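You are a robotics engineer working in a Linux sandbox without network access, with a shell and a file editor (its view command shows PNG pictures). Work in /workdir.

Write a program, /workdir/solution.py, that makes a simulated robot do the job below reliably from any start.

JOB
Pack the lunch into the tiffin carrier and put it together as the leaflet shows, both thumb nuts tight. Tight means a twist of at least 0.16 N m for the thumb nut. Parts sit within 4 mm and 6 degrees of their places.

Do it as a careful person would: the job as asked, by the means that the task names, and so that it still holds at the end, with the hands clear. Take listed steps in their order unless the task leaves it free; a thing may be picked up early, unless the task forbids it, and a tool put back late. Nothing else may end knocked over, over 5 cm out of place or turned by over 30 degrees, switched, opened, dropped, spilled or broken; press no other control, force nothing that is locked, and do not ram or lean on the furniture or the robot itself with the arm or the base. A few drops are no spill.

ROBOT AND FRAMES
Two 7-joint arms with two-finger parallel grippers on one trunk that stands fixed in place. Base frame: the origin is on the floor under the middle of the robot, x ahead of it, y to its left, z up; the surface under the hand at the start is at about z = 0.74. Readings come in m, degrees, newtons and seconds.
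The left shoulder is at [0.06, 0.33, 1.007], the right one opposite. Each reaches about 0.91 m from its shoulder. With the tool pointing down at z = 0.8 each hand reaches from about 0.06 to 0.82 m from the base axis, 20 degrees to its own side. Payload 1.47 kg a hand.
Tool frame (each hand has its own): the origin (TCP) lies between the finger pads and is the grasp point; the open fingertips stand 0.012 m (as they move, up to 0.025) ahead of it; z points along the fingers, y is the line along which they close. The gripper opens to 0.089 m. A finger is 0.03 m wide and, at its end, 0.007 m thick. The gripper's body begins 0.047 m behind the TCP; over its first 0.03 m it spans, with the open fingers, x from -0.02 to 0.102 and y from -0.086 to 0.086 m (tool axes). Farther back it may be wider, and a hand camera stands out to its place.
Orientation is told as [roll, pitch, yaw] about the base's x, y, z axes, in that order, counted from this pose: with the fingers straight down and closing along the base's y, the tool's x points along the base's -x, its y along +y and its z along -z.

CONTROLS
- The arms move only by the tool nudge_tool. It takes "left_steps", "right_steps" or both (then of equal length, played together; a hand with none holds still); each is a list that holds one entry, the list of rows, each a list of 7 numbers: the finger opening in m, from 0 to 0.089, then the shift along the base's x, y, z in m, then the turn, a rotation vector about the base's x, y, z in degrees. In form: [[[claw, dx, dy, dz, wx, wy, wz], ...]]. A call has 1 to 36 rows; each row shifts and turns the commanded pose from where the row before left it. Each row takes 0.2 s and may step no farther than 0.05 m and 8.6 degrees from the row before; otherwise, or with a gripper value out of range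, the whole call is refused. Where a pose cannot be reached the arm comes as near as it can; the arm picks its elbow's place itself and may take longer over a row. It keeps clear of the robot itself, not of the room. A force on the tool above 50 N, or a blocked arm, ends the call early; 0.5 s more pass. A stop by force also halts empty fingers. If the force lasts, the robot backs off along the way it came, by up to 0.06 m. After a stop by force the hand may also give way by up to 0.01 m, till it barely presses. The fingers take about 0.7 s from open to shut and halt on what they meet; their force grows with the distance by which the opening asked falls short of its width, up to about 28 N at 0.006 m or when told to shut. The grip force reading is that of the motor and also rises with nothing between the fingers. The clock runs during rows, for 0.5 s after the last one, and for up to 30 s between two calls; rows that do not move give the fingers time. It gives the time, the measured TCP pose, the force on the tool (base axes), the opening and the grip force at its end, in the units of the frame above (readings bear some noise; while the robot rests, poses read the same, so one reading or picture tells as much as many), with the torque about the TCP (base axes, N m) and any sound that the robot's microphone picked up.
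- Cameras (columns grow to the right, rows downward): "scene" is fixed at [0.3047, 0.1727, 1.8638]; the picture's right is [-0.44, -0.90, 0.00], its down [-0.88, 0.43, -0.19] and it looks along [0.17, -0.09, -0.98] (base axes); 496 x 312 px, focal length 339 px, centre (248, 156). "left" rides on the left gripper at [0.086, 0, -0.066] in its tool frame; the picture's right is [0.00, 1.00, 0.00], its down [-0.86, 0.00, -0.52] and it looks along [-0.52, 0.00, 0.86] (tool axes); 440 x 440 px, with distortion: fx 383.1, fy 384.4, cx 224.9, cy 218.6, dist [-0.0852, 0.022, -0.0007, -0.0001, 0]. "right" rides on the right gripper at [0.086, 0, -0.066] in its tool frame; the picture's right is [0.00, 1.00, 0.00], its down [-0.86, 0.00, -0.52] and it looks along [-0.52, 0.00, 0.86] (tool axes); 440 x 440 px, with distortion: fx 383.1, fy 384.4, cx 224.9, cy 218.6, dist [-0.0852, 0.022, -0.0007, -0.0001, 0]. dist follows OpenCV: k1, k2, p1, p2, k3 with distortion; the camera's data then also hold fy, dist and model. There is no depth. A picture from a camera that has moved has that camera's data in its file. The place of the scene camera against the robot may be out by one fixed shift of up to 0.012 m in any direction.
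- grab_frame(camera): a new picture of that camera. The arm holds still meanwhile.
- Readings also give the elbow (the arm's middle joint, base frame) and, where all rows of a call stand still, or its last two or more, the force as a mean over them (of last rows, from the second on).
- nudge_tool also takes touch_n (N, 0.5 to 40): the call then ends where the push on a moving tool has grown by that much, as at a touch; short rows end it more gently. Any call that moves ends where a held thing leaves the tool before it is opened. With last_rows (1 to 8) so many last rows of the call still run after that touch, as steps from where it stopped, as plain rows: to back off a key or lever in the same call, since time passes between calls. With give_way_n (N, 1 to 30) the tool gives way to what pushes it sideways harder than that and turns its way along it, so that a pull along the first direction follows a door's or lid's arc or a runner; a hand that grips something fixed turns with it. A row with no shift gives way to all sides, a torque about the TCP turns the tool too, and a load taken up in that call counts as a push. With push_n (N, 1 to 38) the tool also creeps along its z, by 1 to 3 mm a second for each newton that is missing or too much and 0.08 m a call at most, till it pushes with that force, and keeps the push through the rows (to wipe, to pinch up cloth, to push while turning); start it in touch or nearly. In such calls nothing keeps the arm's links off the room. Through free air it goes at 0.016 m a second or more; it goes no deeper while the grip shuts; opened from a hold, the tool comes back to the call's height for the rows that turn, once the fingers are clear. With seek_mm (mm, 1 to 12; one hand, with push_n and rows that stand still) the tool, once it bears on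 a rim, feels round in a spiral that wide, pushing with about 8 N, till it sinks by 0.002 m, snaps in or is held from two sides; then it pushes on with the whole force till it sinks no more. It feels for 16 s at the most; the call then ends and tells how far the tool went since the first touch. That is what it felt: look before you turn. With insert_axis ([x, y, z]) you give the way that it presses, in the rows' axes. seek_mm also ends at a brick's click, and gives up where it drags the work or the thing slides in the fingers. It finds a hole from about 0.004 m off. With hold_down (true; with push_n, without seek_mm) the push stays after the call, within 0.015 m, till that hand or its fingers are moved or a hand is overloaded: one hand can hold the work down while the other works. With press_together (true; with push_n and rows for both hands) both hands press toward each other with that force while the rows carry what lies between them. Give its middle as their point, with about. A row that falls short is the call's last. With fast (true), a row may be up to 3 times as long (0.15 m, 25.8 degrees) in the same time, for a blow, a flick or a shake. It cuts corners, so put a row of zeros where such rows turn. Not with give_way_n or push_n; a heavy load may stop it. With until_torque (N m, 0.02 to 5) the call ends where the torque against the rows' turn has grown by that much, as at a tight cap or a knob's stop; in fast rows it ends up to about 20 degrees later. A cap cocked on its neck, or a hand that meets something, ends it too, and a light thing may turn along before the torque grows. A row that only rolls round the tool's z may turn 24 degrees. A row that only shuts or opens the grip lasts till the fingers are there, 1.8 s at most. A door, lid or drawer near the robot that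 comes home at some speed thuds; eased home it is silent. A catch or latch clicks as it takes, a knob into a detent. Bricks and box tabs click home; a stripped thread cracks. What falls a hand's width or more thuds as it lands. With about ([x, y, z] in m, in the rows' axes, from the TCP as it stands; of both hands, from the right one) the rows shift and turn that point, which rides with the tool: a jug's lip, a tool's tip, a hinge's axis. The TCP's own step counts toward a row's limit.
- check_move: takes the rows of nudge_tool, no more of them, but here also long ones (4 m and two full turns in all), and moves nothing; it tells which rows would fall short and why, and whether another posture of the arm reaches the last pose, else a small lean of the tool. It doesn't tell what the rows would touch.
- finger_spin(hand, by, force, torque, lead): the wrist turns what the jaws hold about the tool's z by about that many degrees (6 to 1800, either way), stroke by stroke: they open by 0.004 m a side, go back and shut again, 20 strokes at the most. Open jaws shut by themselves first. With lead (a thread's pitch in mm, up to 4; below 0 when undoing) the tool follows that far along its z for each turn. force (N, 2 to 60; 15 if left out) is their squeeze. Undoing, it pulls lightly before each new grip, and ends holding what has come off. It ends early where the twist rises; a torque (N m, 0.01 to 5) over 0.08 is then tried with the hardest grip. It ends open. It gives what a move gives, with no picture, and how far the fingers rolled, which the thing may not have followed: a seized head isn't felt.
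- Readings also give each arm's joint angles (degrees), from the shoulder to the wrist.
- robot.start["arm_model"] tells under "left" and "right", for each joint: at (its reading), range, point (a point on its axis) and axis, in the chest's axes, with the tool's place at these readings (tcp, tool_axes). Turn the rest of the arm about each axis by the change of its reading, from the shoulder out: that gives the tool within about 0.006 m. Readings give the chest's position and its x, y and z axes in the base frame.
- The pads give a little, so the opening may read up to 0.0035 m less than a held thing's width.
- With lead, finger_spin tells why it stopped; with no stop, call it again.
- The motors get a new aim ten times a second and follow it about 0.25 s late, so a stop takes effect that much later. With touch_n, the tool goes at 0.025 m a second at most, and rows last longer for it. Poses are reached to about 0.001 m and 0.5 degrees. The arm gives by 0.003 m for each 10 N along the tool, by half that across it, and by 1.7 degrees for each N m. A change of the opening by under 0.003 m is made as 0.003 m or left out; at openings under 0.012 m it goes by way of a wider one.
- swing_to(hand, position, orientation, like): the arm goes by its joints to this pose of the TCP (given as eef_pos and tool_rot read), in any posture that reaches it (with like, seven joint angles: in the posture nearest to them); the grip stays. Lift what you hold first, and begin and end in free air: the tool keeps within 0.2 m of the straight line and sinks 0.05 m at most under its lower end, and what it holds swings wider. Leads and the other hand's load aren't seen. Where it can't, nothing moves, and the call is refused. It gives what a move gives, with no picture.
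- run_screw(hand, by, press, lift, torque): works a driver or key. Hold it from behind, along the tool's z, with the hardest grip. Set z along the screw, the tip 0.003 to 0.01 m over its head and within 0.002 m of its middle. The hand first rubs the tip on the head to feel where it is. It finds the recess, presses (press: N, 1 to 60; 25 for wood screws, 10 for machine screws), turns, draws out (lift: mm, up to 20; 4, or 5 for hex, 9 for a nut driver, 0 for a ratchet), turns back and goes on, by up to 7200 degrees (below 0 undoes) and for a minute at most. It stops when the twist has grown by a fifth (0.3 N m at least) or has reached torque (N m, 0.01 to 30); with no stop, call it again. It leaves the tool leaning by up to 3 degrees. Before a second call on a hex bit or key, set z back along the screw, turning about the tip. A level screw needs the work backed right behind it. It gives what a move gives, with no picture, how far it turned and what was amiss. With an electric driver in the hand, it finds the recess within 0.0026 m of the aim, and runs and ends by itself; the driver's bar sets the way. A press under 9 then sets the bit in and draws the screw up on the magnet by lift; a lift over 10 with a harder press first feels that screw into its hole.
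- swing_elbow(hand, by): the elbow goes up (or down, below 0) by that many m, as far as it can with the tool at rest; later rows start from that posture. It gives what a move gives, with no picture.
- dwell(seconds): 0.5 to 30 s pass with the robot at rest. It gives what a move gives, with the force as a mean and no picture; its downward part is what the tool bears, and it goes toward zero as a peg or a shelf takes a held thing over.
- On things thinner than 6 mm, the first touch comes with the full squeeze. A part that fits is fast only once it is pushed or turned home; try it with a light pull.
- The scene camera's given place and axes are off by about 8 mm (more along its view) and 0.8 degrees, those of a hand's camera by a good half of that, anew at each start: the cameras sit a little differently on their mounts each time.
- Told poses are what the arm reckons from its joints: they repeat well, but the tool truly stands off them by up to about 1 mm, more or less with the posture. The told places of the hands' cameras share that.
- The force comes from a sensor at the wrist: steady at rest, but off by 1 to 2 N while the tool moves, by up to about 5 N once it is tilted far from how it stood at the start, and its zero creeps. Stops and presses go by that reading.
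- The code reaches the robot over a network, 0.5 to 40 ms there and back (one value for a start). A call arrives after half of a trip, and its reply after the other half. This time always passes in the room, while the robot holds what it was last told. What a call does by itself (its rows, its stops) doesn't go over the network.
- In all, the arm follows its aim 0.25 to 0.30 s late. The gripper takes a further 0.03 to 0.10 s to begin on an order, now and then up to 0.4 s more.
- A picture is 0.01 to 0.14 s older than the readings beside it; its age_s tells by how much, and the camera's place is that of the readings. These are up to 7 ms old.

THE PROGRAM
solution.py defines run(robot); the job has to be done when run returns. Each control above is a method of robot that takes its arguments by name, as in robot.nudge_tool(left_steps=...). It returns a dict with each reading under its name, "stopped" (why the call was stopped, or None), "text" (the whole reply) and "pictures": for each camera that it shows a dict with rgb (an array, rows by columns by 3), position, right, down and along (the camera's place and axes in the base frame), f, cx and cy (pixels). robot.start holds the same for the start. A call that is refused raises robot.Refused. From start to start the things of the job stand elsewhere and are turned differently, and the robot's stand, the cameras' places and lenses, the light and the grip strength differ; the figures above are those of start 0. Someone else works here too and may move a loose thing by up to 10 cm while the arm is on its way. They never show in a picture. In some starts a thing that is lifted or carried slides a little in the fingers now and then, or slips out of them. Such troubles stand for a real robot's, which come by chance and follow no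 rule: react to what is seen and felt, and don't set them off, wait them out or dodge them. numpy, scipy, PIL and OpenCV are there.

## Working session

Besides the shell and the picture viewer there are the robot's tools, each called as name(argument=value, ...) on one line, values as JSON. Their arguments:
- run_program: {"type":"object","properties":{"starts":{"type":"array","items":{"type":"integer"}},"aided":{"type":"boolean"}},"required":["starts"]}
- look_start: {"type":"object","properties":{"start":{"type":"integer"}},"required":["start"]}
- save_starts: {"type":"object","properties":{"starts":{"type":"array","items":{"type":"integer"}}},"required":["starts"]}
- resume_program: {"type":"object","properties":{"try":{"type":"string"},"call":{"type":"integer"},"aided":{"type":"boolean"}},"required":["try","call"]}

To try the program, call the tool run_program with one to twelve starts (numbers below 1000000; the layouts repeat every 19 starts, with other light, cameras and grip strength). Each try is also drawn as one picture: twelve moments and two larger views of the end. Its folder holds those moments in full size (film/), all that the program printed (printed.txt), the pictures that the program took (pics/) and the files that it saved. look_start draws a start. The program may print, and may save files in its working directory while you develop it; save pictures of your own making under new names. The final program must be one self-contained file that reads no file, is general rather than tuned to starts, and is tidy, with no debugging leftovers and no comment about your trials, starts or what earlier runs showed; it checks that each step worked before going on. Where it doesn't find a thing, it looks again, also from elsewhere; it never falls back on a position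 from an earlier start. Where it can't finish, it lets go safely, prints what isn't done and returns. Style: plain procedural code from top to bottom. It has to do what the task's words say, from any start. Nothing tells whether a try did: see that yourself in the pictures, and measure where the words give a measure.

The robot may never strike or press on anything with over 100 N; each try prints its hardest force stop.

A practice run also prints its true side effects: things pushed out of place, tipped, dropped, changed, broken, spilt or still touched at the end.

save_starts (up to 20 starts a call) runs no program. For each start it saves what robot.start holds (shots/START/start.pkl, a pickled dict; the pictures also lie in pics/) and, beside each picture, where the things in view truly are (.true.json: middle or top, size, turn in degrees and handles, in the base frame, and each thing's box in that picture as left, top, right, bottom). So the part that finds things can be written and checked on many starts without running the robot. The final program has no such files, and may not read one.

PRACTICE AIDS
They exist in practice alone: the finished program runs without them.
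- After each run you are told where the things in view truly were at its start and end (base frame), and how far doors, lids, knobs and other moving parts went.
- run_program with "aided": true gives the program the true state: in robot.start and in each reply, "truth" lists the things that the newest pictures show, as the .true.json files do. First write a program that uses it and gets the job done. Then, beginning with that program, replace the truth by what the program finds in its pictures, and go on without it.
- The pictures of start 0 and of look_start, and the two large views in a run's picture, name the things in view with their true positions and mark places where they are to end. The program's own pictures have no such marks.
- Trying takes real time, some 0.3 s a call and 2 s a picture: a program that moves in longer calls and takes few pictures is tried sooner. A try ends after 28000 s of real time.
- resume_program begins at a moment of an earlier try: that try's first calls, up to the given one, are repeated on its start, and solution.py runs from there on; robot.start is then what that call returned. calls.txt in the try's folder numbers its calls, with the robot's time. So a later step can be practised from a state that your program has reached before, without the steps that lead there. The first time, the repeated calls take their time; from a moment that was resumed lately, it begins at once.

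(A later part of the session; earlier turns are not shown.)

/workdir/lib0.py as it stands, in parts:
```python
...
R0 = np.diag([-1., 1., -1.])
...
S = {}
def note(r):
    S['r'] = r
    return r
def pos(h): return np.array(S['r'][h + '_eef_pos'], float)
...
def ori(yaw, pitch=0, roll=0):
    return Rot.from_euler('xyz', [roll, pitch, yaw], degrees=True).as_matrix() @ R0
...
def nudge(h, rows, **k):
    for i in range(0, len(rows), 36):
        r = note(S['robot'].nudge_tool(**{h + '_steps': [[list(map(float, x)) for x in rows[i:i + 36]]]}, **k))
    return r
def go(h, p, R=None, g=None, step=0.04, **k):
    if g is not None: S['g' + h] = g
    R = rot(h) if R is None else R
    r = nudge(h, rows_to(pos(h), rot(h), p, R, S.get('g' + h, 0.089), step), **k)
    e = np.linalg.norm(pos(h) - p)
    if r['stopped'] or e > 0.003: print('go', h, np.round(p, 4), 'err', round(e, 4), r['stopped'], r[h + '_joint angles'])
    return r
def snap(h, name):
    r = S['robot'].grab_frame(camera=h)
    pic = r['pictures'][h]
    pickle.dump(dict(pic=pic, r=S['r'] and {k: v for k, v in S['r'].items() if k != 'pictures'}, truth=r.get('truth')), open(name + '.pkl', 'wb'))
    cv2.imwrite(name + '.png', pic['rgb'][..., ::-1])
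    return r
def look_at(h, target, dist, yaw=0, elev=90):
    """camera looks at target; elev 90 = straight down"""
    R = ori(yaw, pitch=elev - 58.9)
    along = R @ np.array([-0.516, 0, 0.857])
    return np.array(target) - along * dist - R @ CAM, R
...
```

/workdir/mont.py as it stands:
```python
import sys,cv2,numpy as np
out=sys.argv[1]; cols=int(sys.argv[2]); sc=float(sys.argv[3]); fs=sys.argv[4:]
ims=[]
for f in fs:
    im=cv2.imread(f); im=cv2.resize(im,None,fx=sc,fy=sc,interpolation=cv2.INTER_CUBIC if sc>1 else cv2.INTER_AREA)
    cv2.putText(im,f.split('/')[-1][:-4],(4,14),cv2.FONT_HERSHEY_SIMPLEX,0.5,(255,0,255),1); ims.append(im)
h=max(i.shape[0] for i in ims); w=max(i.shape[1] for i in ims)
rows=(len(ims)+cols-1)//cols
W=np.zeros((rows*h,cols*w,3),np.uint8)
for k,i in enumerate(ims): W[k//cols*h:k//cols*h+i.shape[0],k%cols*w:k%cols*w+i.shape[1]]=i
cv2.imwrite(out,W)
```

View /workdir/runs/004_start7/film.png

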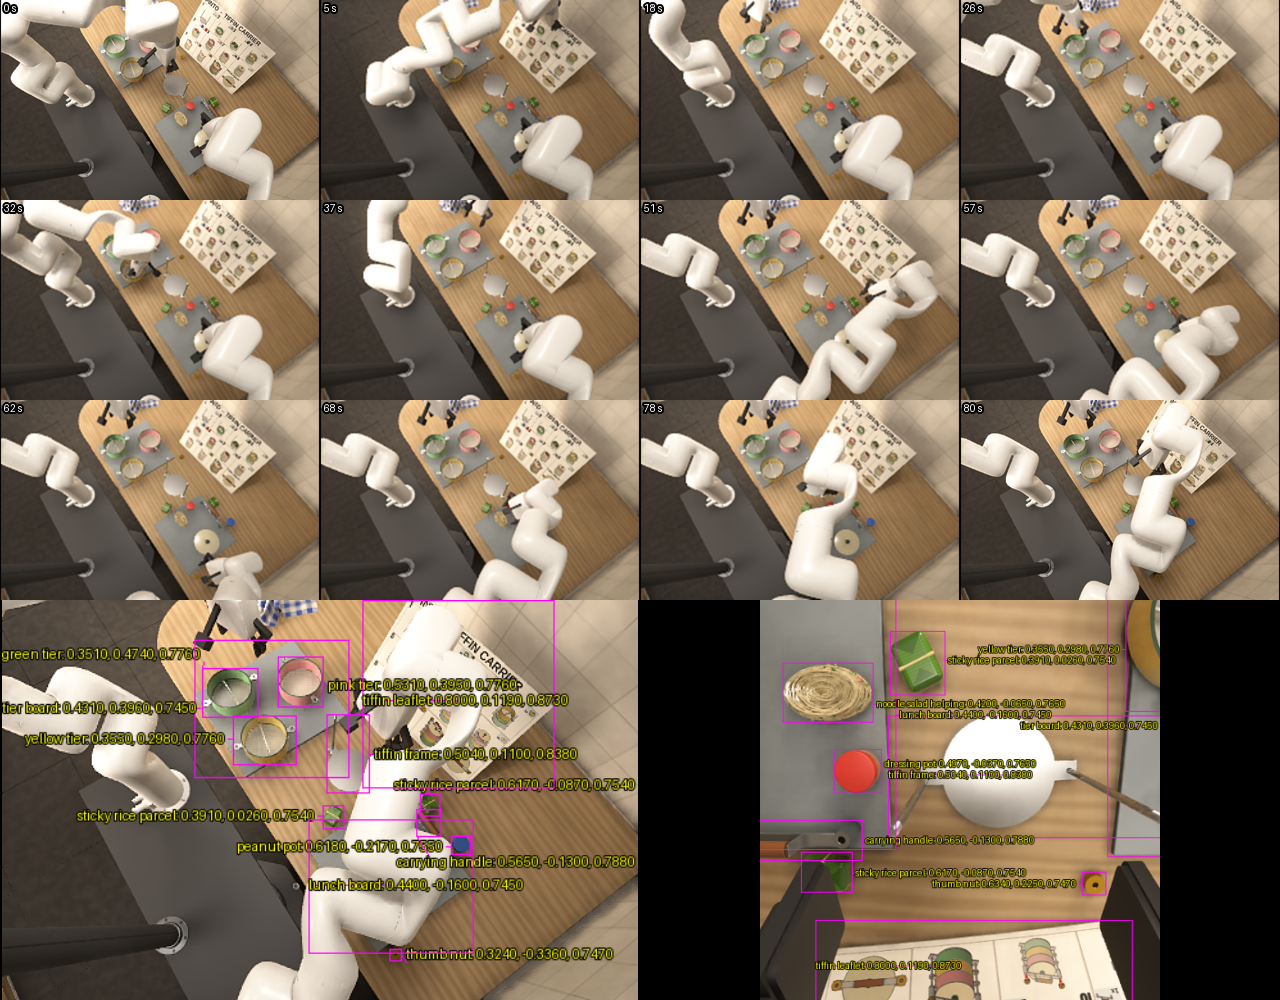

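View /workdir/v/a.png

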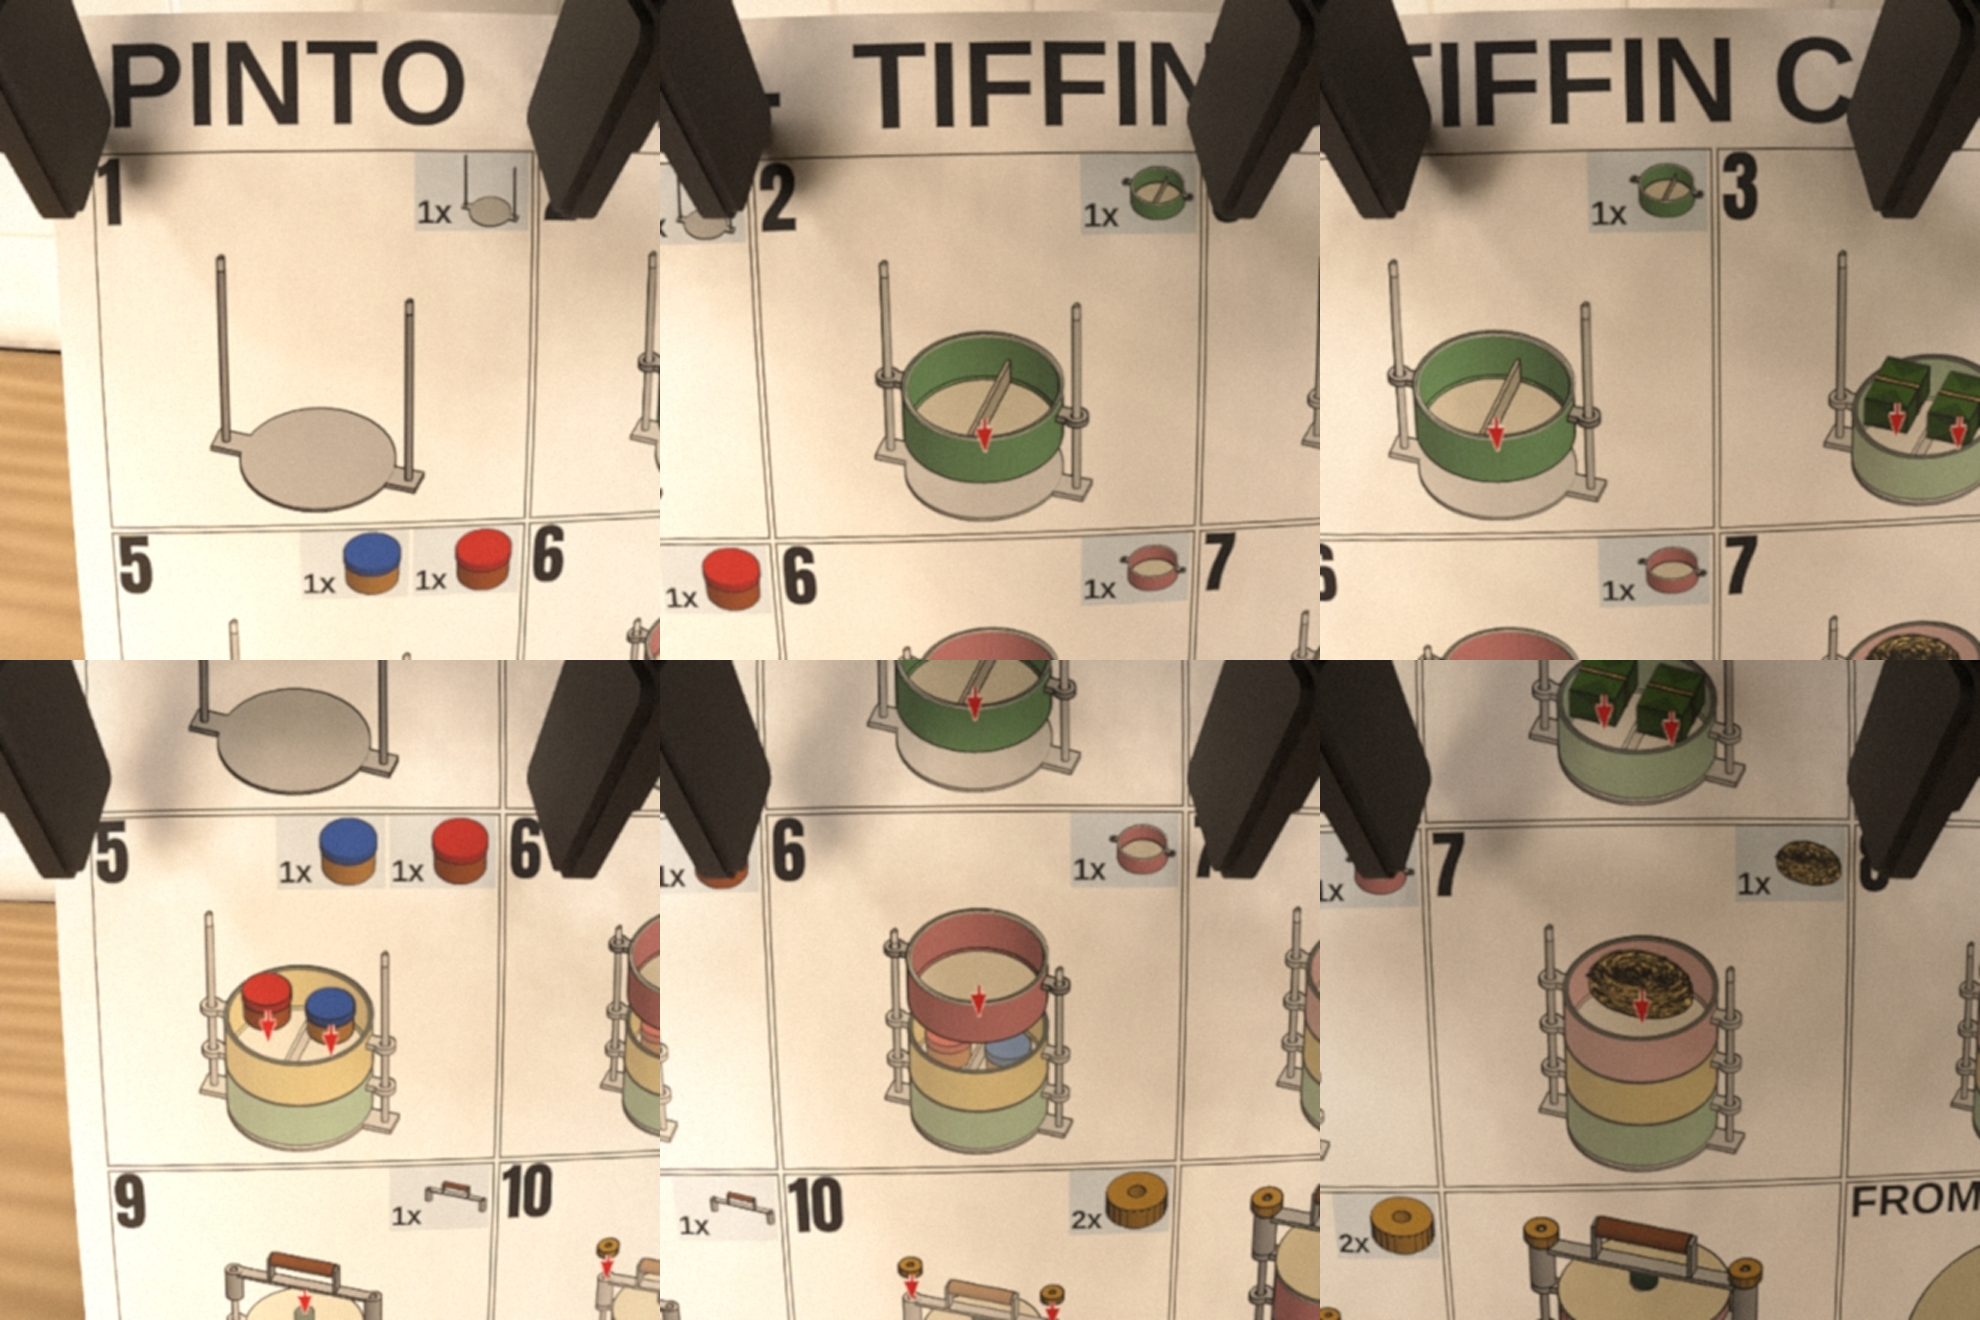

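```bash
cd /workdir/runs/004_start7; python3 ../../mont.py ../../v/a.png 3 1.5 green0.png green1.png green2.png pink0.png pink1.png pink2.png;  python3 ../../mont.py ../../v/b.png 4 1.1 handle0.png lid0.png nut0.png noodle0.png handle1.png lid1.png nut1.png noodle1.png frame0.png frame1.png frame2.png yellow0.png
```

```text
(no output)
```

View /workdir/v/a.png

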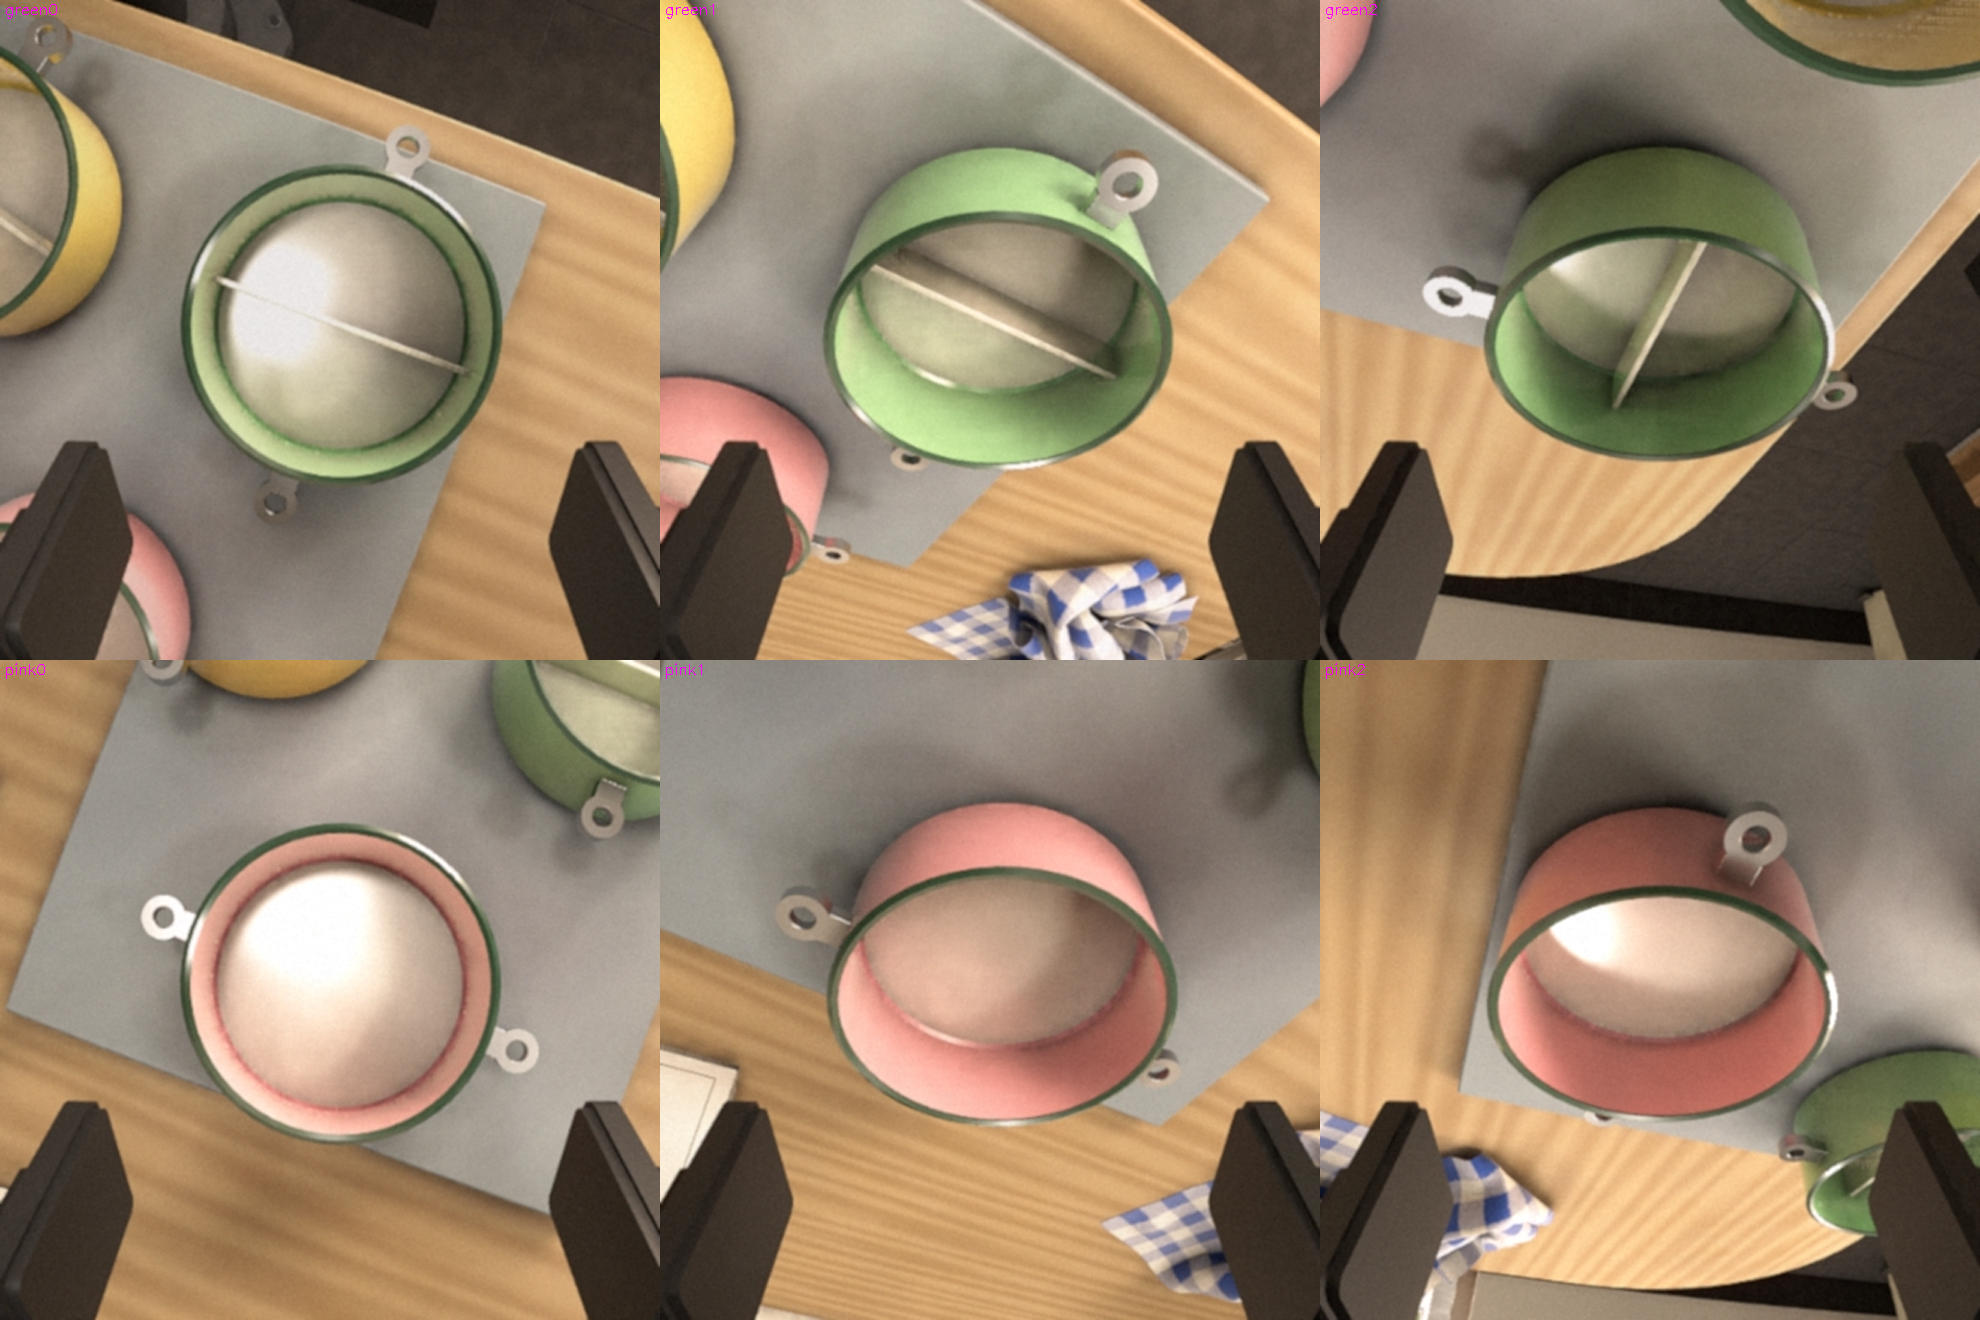

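View /workdir/v/b.png

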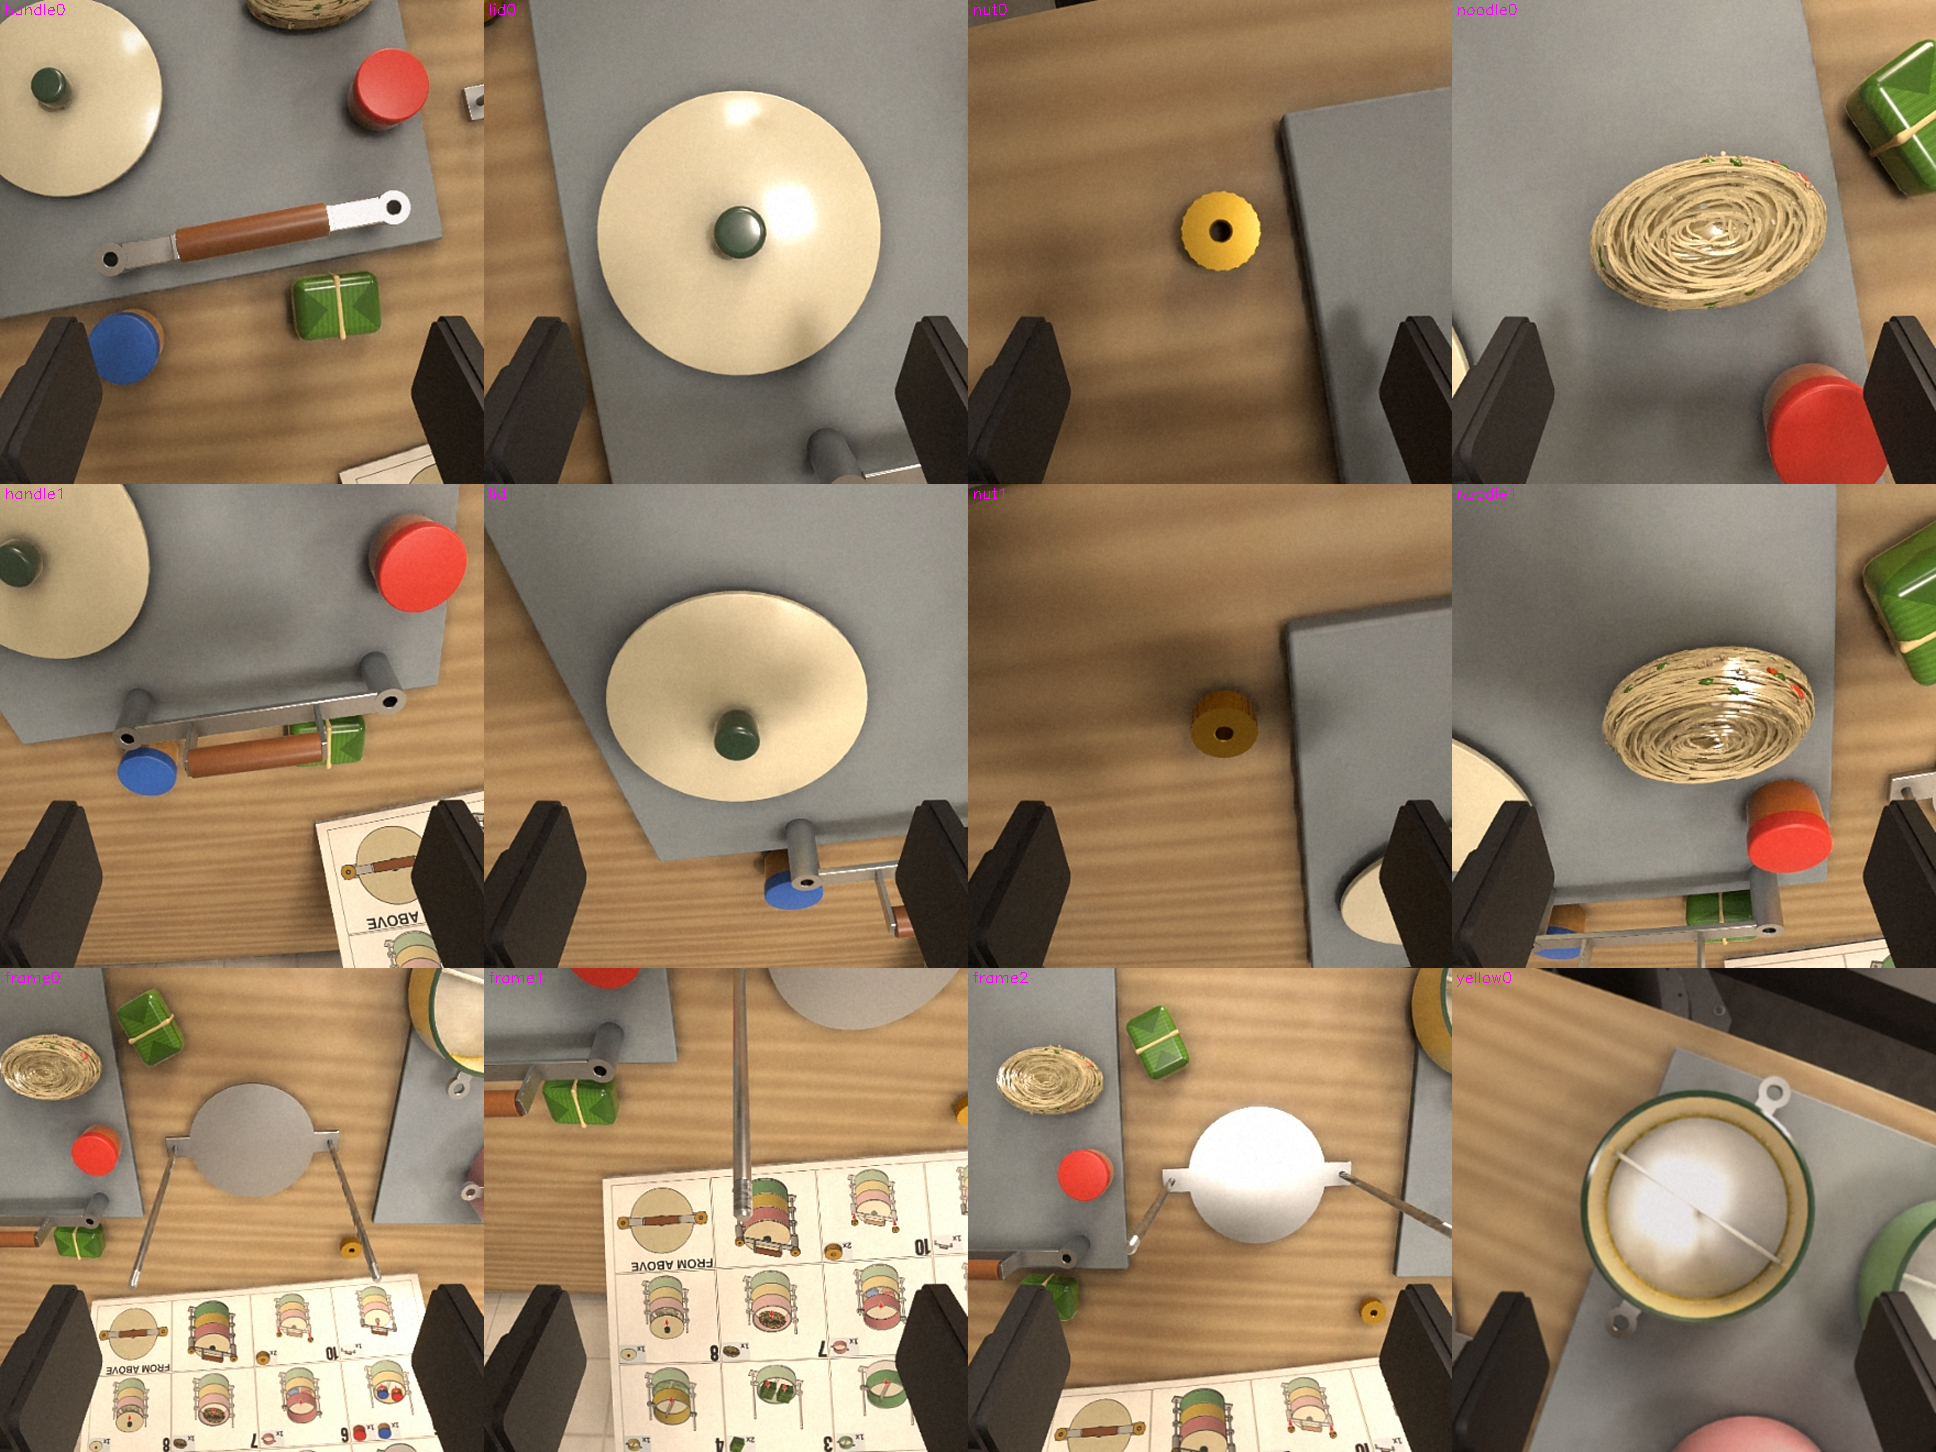

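```bash
cd /workdir; cat > vis0.py <<'EOF'
import numpy as np, cv2, pickle
def project(pic, X):
    X = np.asarray(X, float)
    M = np.array([pic['right'], pic['down'], pic['along']], float)
    c = (X - np.asarray(pic['position'])) @ M.T
    z = np.maximum(c[..., 2], 1e-3)
    x, y = c[..., 0] / z, c[..., 1] / z
    if 'dist' in pic:
        k1, k2, p1, p2, k3 = pic['dist']; r2 = np.minimum(x * x + y * y, 2.0)
        f = 1 + r2 * (k1 + r2 * (k2 + r2 * k3))
        x, y = x * f + 2 * p1 * x * y + p2 * (r2 + 2 * x * x), y * f + p1 * (r2 + 2 * y * y) + 2 * p2 * x * y
    return np.stack([pic['f'] * x + pic['cx'], pic.get('fy', pic['f']) * y + pic['cy']], -1)
def ortho(pic, z, xr, yr, res):
    xs = np.arange(xr[1], xr[0], -res); ys = np.arange(yr[1], yr[0], -res)
    X = np.stack(np.broadcast_arrays(xs[:, None], ys[None], z), -1)
    uv = project(pic, X).astype(np.float32)
    return cv2.remap(np.ascontiguousarray(pic['rgb']), uv[..., 0], uv[..., 1], cv2.INTER_CUBIC)
EOF
python3 - <<'EOF'
from vis0 import *
ims=[]
for i in (0,1,2,3,4,5,6,7,8,10,15,18):
    st=pickle.load(open(f'shots/{i}/start.pkl','rb'))
    im=ortho(st['pictures']['scene'],0.74,(0.0,1.3),(-0.8,0.9),0.0035)[...,::-1].copy()
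    for y in np.arange(-0.7,0.9,0.1):
        c=int((0.9-y)/0.0035); cv2.line(im,(c,0),(c,400 if y<-0.45 else 8),(0,255,255) if abs(y+0.5)<.01 else (255,0,255),1)
    for x in np.arange(0.1,1.3,0.1):
        r=int((1.3-x)/0.0035); cv2.line(im,(0,r),(20 if abs(x%0.5)<.01 else 8,r),(255,0,255),1)
    cv2.putText(im,str(i),(30,30),0,0.8,(0,255,0),2); ims.append(im)
cv2.imwrite('v/a.png',np.vstack([np.hstack(ims[k:k+4]) for k in (0,4,8)]))
EOF
```

```text
(no output)
```

View /workdir/v/a.png

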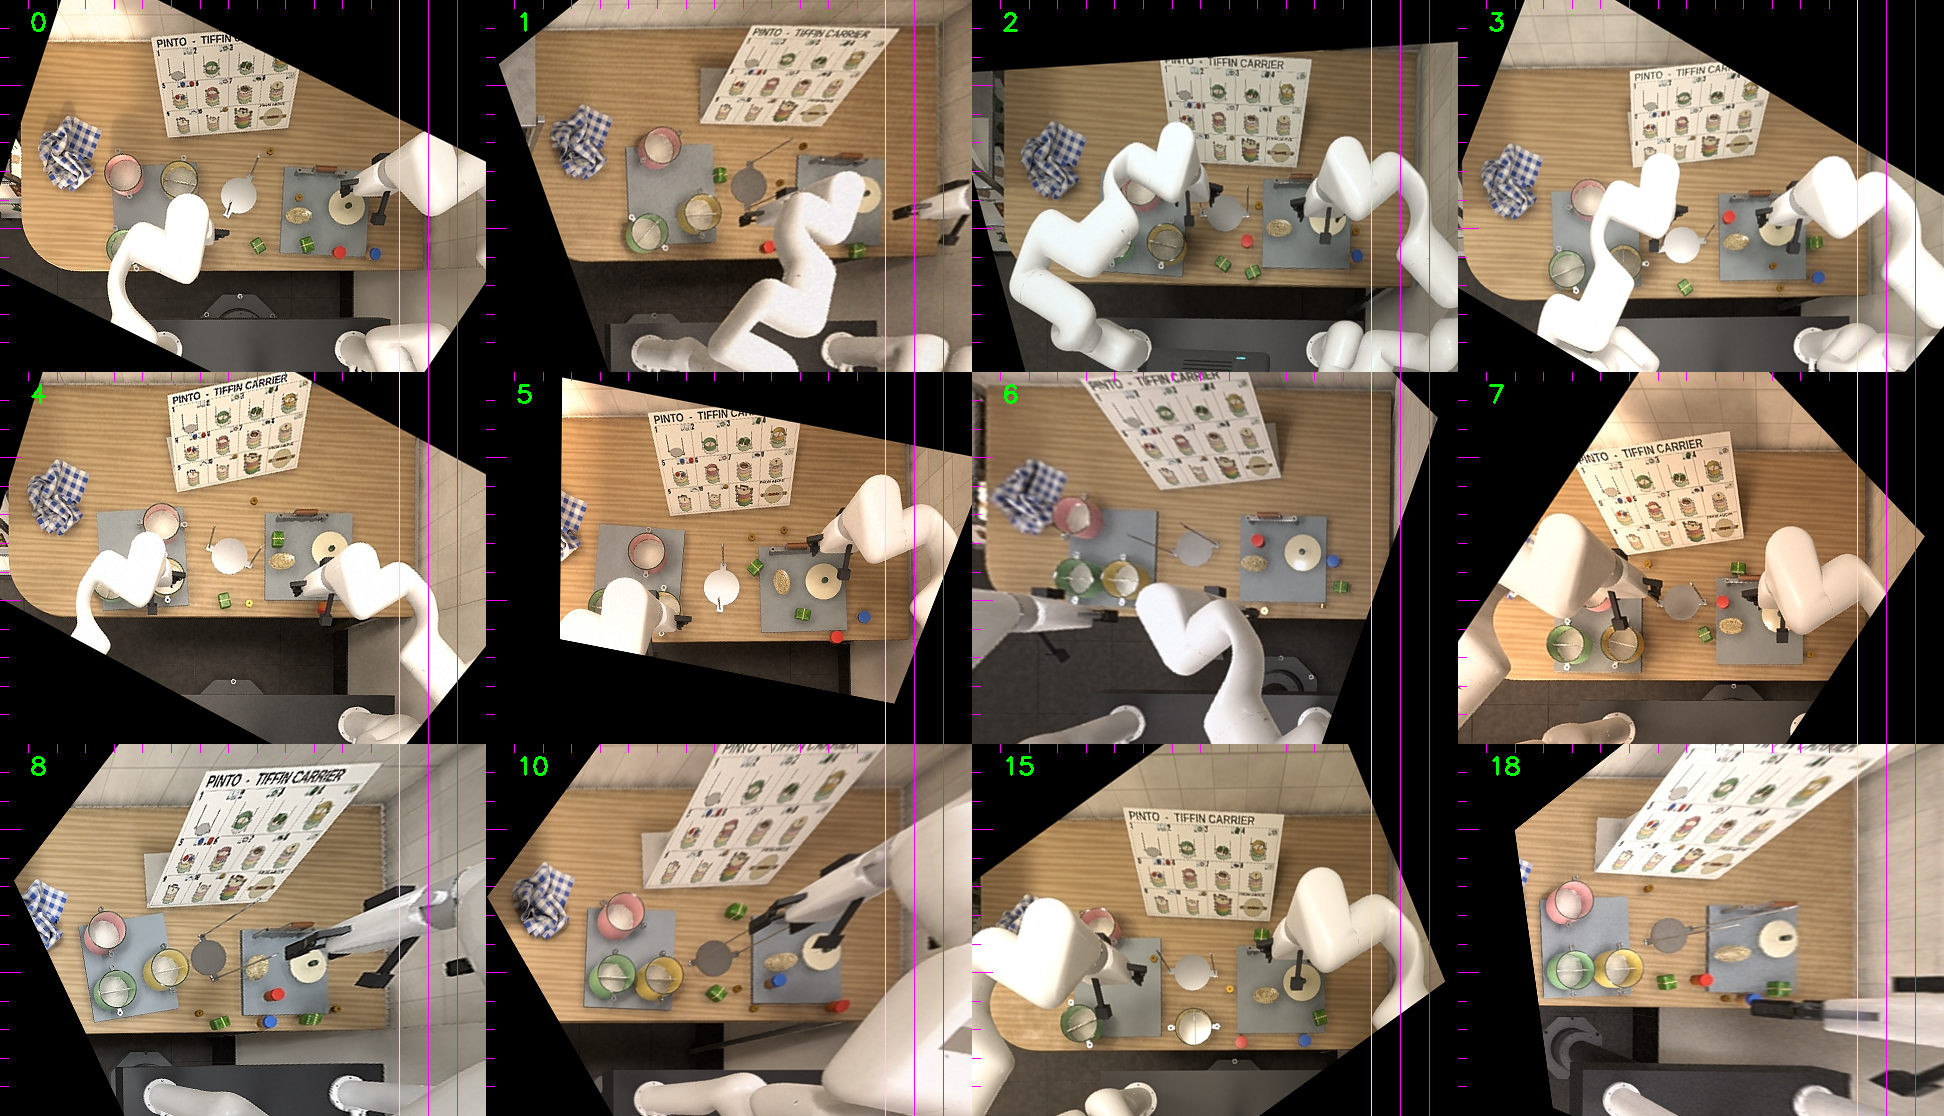

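```bash
cd /workdir; cat >> lib0.py <<'EOF'
SH = dict(left=np.array([0.06, 0.33, 1.007]), right=np.array([0.06, -0.33, 1.007]))
SG = dict(left=-1, right=1)
def guess(h, p, R):
    z = R[:, 2]; d = np.array(p) - 0.247 * z - SH[h]
    az = np.arctan2(d[1], d[0]); out = np.array([np.cos(az), np.sin(az), 0])
    u = out - z * (out @ z); u /= np.linalg.norm(u)
    w = d - 0.076 * u; L = np.linalg.norm(w)
    bend = np.arccos(np.clip((L * L - 0.2977 ** 2 - 0.3512 ** 2) / (2 * 0.2977 * 0.3512), -1, 1))
    q2 = np.arctan2(np.hypot(w[0], w[1]), w[2]) - np.arctan2(0.3512 * np.sin(bend), 0.2977 + 0.3512 * np.cos(bend)) - np.radians(10.16)
    q4 = bend + np.radians(22.93)
    q6 = np.arctan2(z @ out, z[2]) % (2 * np.pi) - q2 - q4
    q7 = SG[h] * np.arctan2(np.cross(u, R[:, 0]) @ z, u @ R[:, 0])
    return np.degrees([SG[h] * az, q2, 0, q4, 0, q6, q7]), L
def swing(h, p, R):
    q, L = guess(h, p, R); t = S['r']['time_s']
    e = Rot.from_matrix(R @ R0).as_euler('xyz', degrees=True)
    r = note(S['robot'].swing_to(hand=h, position=list(map(float, p)), orientation=list(map(float, e)), like=list(map(float, q))))
    print('swing', h, q.round(0), round(L, 3), '->', r[h + '_joint angles'], 'dt', round(r['time_s'] - t, 1), r['stopped'], (pos(h) - p).round(4))
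    return r
def view_pose(h, target, dist, yaw=180, elev=90):
    t = np.array(target) - SH[h]; az = np.degrees(np.arctan2(t[1], t[0]))
    return look_at(h, target, dist, az + yaw, elev)
EOF
cat lib0.py > solution.py; cat >> solution.py <<'EOF'
def run(robot):
    S['robot'] = robot; note(robot.start)
    r = swing('right', [0.45,-0.2,1.05], ori(195)); print(r['text'])
    swing('left', [0.45,0.3,1.05], ori(180))
    k=0
    for h,t in (('left',(0.355,0.298,0.80)),('right',(0.46,-0.23,0.76))):
        for yaw,el,d in [(180,90,0.25),(180,59,0.24),(100,59,0.24),(20,59,0.24),(100,80,0.3),(260,80,0.3),(260,59,0.24),(180,90,0.4)]:
            p,R=view_pose(h,t,d,yaw,el)
            if k==6 or k==14 or k==5 or k==13: swing(h,p,R)
            else:
                r=go(h,p,R); print('go',guess(h,p,R)[0].round(0),r[h+'_joint angles'])
            nudge(h,[[0.089,0,0,0,0,0,0]]); snap(h,f'cal{k}'); k+=1
    swing('right', [0.42,-0.17,1.05], ori(90,-35))
    swing('left', [0.42,0.17,1.04], ori(90))
    for g in (0.089,0.045,0.0):
        nudge('left',[[g,0,0,0,0,0,0]]*3); snap('right',f'gx{int(g*1000)}'); snap('left',f'own{int(g*1000)}')
    swing('left', [0.42,0.17,1.04], ori(180))
    for g in (0.089,0.045,0.0):
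        nudge('left',[[g,0,0,0,0,0,0]]*3); snap('right',f'gy{int(g*1000)}')
EOF
sed -i "s/ori(90,-35))/ori(90,-55))/; s/\[0.42,-0.17,1.05\]/[0.42,-0.1,1.14]/" solution.py
```

```text
(no output)
```

run_program(starts=[7], aided=true)

```text
start 7: the program ran to its end; ended at 78 s after 68 calls; force stops 0; side effects: none; picture: runs/005_start7/film.png
truly, at the start (base frame, m): tiffin frame middle [0.504, 0.11, 0.838], turned -88.0 degrees; green tier middle [0.351, 0.474, 0.776], turned 180.0 degrees; yellow tier middle [0.355, 0.298, 0.776], turned 166.0 degrees; pink tier middle [0.531, 0.395, 0.776], turned 90.0 degrees; sticky rice parcel middle [0.391, 0.026, 0.754], turned 115.0 degrees; dressing pot middle [0.497, -0.037, 0.765], turned 150.0 degrees; sticky rice parcel middle [0.617, -0.087, 0.754], turned 176.0 degrees; peanut pot middle [0.618, -0.217, 0.755], turned -71.0 degrees; noodle salad helping middle [0.42, -0.065, 0.765], turned 90.0 degrees; tiffin lid middle [0.46, -0.23, 0.764], turned 90.0 degrees; carrying handle middle [0.565, -0.13, 0.788], turned 90.0 degrees; thumb nut middle [0.634, 0.225, 0.747], turned 141.0 degrees; thumb nut middle [0.324, -0.336, 0.747], turned 106.0 degrees; lunch board middle [0.44, -0.16, 0.745], turned -90.0 degrees; tier board middle [0.431, 0.396, 0.745], turned -90.0 degrees; tiffin leaflet middle [0.792, 0.117, 0.873], turned -82.0 degrees
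truly, at the end (base frame, m): tiffin frame middle [0.504, 0.11, 0.838], turned -88.0 degrees; green tier middle [0.351, 0.474, 0.776], turned 180.0 degrees; yellow tier middle [0.355, 0.298, 0.776], turned 166.0 degrees; pink tier middle [0.531, 0.395, 0.776], turned 90.0 degrees; sticky rice parcel middle [0.391, 0.026, 0.754], turned 115.0 degrees; dressing pot middle [0.497, -0.037, 0.765], turned 150.0 degrees; sticky rice parcel middle [0.617, -0.087, 0.754], turned 176.0 degrees; noodle salad helping middle [0.42, -0.065, 0.765], turned 90.0 degrees; tiffin lid middle [0.46, -0.23, 0.764], turned 90.0 degrees; carrying handle middle [0.565, -0.13, 0.788], turned 90.0 degrees; thumb nut middle [0.634, 0.225, 0.747], turned 141.0 degrees; thumb nut middle [0.324, -0.336, 0.747], turned 106.0 degrees; tier board middle [0.431, 0.396, 0.745], turned -90.0 degrees; lunch board middle [0.44, -0.16, 0.745], turned -90.0 degrees; tiffin leaflet middle [0.792, 0.117, 0.873], turned -82.0 degrees
right_tool_rot: [0.0, -0.4, -165.1]
right_ft_force: [-0.1, -0.2, -0.2]
right_moment: [0.03, -0.01, 0.0]
right_finger_gap: 0.0888
right_grip_force: 0.0
right_joint angles: [18.4, -12.9, 0.0, 116.9, 0.0, 76.4, 3.5]
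right_elbow: [0.046, -0.3351, 1.304]
chest position: [0.0001, -0.0, 1.0071]
chest axes: [[1.0, 0.0, 0.0], [0.0, 1.0, 0.0], [0.0, 0.0, 1.0]]
swing left [  4. -17.   0. 121.   0.  76.   4.] 0.428 -> [5.5, -17.2, -1.0, 121.0, -0.1, 76.1, 4.7] dt 3.8 None [-0.0002 -0.0002 -0.0005]
go [  6. -84.   0. 182.   0.  51.   0.] [13.9, -83.9, -10.0, 181.2, -15.4, 52.1, 9.9]
go [  6. -25.   0. 146.   0.  59.   0.] [22.5, -25.7, -15.2, 145.5, -7.5, 59.7, 6.4]
go [ 13. -31.   0. 150.   0.  61. -73.] [40.2, -34.8, -24.8, 150.0, -15.1, 62.9, -59.9]
go [   9.  -42.    0.  157.    0.   65. -157.] [52.7, -53.5, -37.2, 155.2, -30.2, 74.0, -129.1]
go [-12. -36.   0. 145.   0.  74. -98.] [36.8, -47.1, -37.1, 145.2, -5.9, 71.0, -76.1]
swing left [ 24. -36.   0. 145.   0.  74.  98.] 0.318 -> [11.4, -36.6, 9.2, 144.9, -16.2, 73.1, 97.5] dt 4.3 None [-0.0001  0.0005 -0.0004]
swing left [ -1. -31.   0. 150.   0.  61.  73.] 0.291 -> [-1.4, -31.3, 0.6, 150.3, 0.5, 61.1, 72.6] dt 1.3 None [-0.0001 -0.0002 -0.0003]
go [  6. -72.   0. 154.   0.  67.   0.] [22.3, -73.2, -7.5, 153.7, -14.4, 68.8, 13.4]
go [ 14. -31.   0. 169.   0.  11.  -0.] [15.3, -31.0, -2.0, 169.3, -2.7, 10.4, 1.9]
go [ 14.   1.   0. 128.   0.  51.   0.] [16.6, 0.8, -2.5, 127.8, 0.1, 51.2, -0.4]
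go [  9.  -4.   0. 134.   0.  51.  75.] [12.2, -4.4, -3.4, 133.6, -0.1, 50.7, 75.1]
go [ 12. -13.   0. 142.   0.  51. 158.] [7.2, -12.4, 4.8, 141.8, 1.3, 50.7, 157.4]
go [ 27. -11.   0. 132.   0.  60.  93.] [14.8, -10.7, 9.9, 130.6, -21.7, 62.2, 101.0]
swing right [  1. -11.   0. 132.   0.  60. -93.] 0.38 -> [20.9, -11.3, -16.9, 131.2, 20.4, 61.1, -99.9] dt 4.7 None [ 0.0002  0.0004 -0.0006]
swing right [ 19.  -4.   0. 134.   0.  51. -75.] 0.372 -> [24.5, -4.5, -5.4, 133.7, -0.4, 50.7, -74.7] dt 1.4 None [-0.0007 -0.0001  0.0002]
go [ 14. -45.   0. 151.   0.  43.  -0.] [2.5, -45.8, 9.6, 150.8, 12.3, 44.1, -9.4]
swing right [  4. -23.   0. 129.   0.  68.  93.] 0.394 -> [41.0, -26.3, -26.6, 127.9, 45.6, 66.3, 89.6] dt 2.8 None [ 0.0004 -0.0004  0.0006]
swing left [ 24. -17.   0. 122.   0.  75. -66.] 0.424 -> [24.5, -16.3, -0.4, 121.7, -0.3, 74.8, -65.6] dt 2.4 None [ 0.0002 -0.0002 -0.0005]
swing left [ 24. -17.   0. 122.   0.  75.  24.] 0.424 -> [22.5, -16.4, 1.2, 121.7, 0.4, 74.8, 23.4] dt 2.7 None [0.     0.0003 0.    ]
```

```bash
cd /workdir; d=$(ls -d runs/*|tail -1); grep -v '^\(left\|right\)_\|chest' $d/printed.txt | cut -c1-220
```

```text
swing right [ 18. -13.   0. 117.   0.  76.   3.] 0.443 -> [18.4, -12.9, 0.0, 116.9, 0.0, 76.4, 3.5] dt 3.7 None [ 0.0001 -0.0002 -0.0006]
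time_s: 3.7
swing left [  4. -17.   0. 121.   0.  76.   4.] 0.428 -> [5.5, -17.2, -1.0, 121.0, -0.1, 76.1, 4.7] dt 3.8 None [-0.0002 -0.0002 -0.0005]
go [  6. -84.   0. 182.   0.  51.   0.] [13.9, -83.9, -10.0, 181.2, -15.4, 52.1, 9.9]
go [  6. -25.   0. 146.   0.  59.   0.] [22.5, -25.7, -15.2, 145.5, -7.5, 59.7, 6.4]
go [ 13. -31.   0. 150.   0.  61. -73.] [40.2, -34.8, -24.8, 150.0, -15.1, 62.9, -59.9]
go [   9.  -42.    0.  157.    0.   65. -157.] [52.7, -53.5, -37.2, 155.2, -30.2, 74.0, -129.1]
go [-12. -36.   0. 145.   0.  74. -98.] [36.8, -47.1, -37.1, 145.2, -5.9, 71.0, -76.1]
swing left [ 24. -36.   0. 145.   0.  74.  98.] 0.318 -> [11.4, -36.6, 9.2, 144.9, -16.2, 73.1, 97.5] dt 4.3 None [-0.0001  0.0005 -0.0004]
swing left [ -1. -31.   0. 150.   0.  61.  73.] 0.291 -> [-1.4, -31.3, 0.6, 150.3, 0.5, 61.1, 72.6] dt 1.3 None [-0.0001 -0.0002 -0.0003]
go [  6. -72.   0. 154.   0.  67.   0.] [22.3, -73.2, -7.5, 153.7, -14.4, 68.8, 13.4]
go [ 14. -31.   0. 169.   0.  11.  -0.] [15.3, -31.0, -2.0, 169.3, -2.7, 10.4, 1.9]
go [ 14.   1.   0. 128.   0.  51.   0.] [16.6, 0.8, -2.5, 127.8, 0.1, 51.2, -0.4]
go [  9.  -4.   0. 134.   0.  51.  75.] [12.2, -4.4, -3.4, 133.6, -0.1, 50.7, 75.1]
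go [ 12. -13.   0. 142.   0.  51. 158.] [7.2, -12.4, 4.8, 141.8, 1.3, 50.7, 157.4]
go [ 27. -11.   0. 132.   0.  60.  93.] [14.8, -10.7, 9.9, 130.6, -21.7, 62.2, 101.0]
swing right [  1. -11.   0. 132.   0.  60. -93.] 0.38 -> [20.9, -11.3, -16.9, 131.2, 20.4, 61.1, -99.9] dt 4.7 None [ 0.0002  0.0004 -0.0006]
swing right [ 19.  -4.   0. 134.   0.  51. -75.] 0.372 -> [24.5, -4.5, -5.4, 133.7, -0.4, 50.7, -74.7] dt 1.4 None [-0.0007 -0.0001  0.0002]
go [ 14. -45.   0. 151.   0.  43.  -0.] [2.5, -45.8, 9.6, 150.8, 12.3, 44.1, -9.4]
swing right [  4. -23.   0. 129.   0.  68.  93.] 0.394 -> [41.0, -26.3, -26.6, 127.9, 45.6, 66.3, 89.6] dt 2.8 None [ 0.0004 -0.0004  0.0006]
swing left [ 24. -17.   0. 122.   0.  75. -66.] 0.424 -> [24.5, -16.3, -0.4, 121.7, -0.3, 74.8, -65.6] dt 2.4 None [ 0.0002 -0.0002 -0.0005]
swing left [ 24. -17.   0. 122.   0.  75.  24.] 0.424 -> [22.5, -16.4, 1.2, 121.7, 0.4, 74.8, 23.4] dt 2.7 None [0.     0.0003 0.    ]
```

```bash
cd /workdir/runs/005_start7; python3 - <<'EOF'
import sys; sys.path.insert(0,'../..')
from vis0 import *
from scipy.spatial.transform import Rotation as Rot
ims=[]
for n in 'gx89 gx45 gx0 gy89 gy45 gy0'.split():
    d=pickle.load(open(n+'.pkl','rb')); p=np.array(d['r']['left_eef_pos']); pic=d['pic']
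    res=0.0005; u=np.arange(-0.14,0.14,res); v=np.arange(0.24,-0.04,-res)
    X=np.stack(np.broadcast_arrays(p[0]+u[None],p[1],p[2]+v[:,None]),-1)
    uv=project(pic,X).astype(np.float32); im=cv2.remap(pic['rgb'][...,::-1].copy(),uv[...,0],uv[...,1],cv2.INTER_CUBIC)
    im=(255*(im/255)**0.7).astype(np.uint8)
    for a in np.arange(-0.14,0.14,0.02):
        for b in np.arange(-0.04,0.24,0.02):
            cv2.circle(im,(int(round((a+0.14)/res)),int(round((0.24-b)/res))),2 if abs(a)<1e-6 or abs(b)<1e-6 else 1,(255,0,255),-1)
    ims.append(im)
cv2.imwrite('../../v/a.png',np.vstack([np.hstack(ims[:3]),np.hstack(ims[3:])]))
EOF
python3 ../../mont.py ../../v/b.png 6 0.6 cal?.png cal1?.png own45.png own0.png
```

```text
(no output)
```

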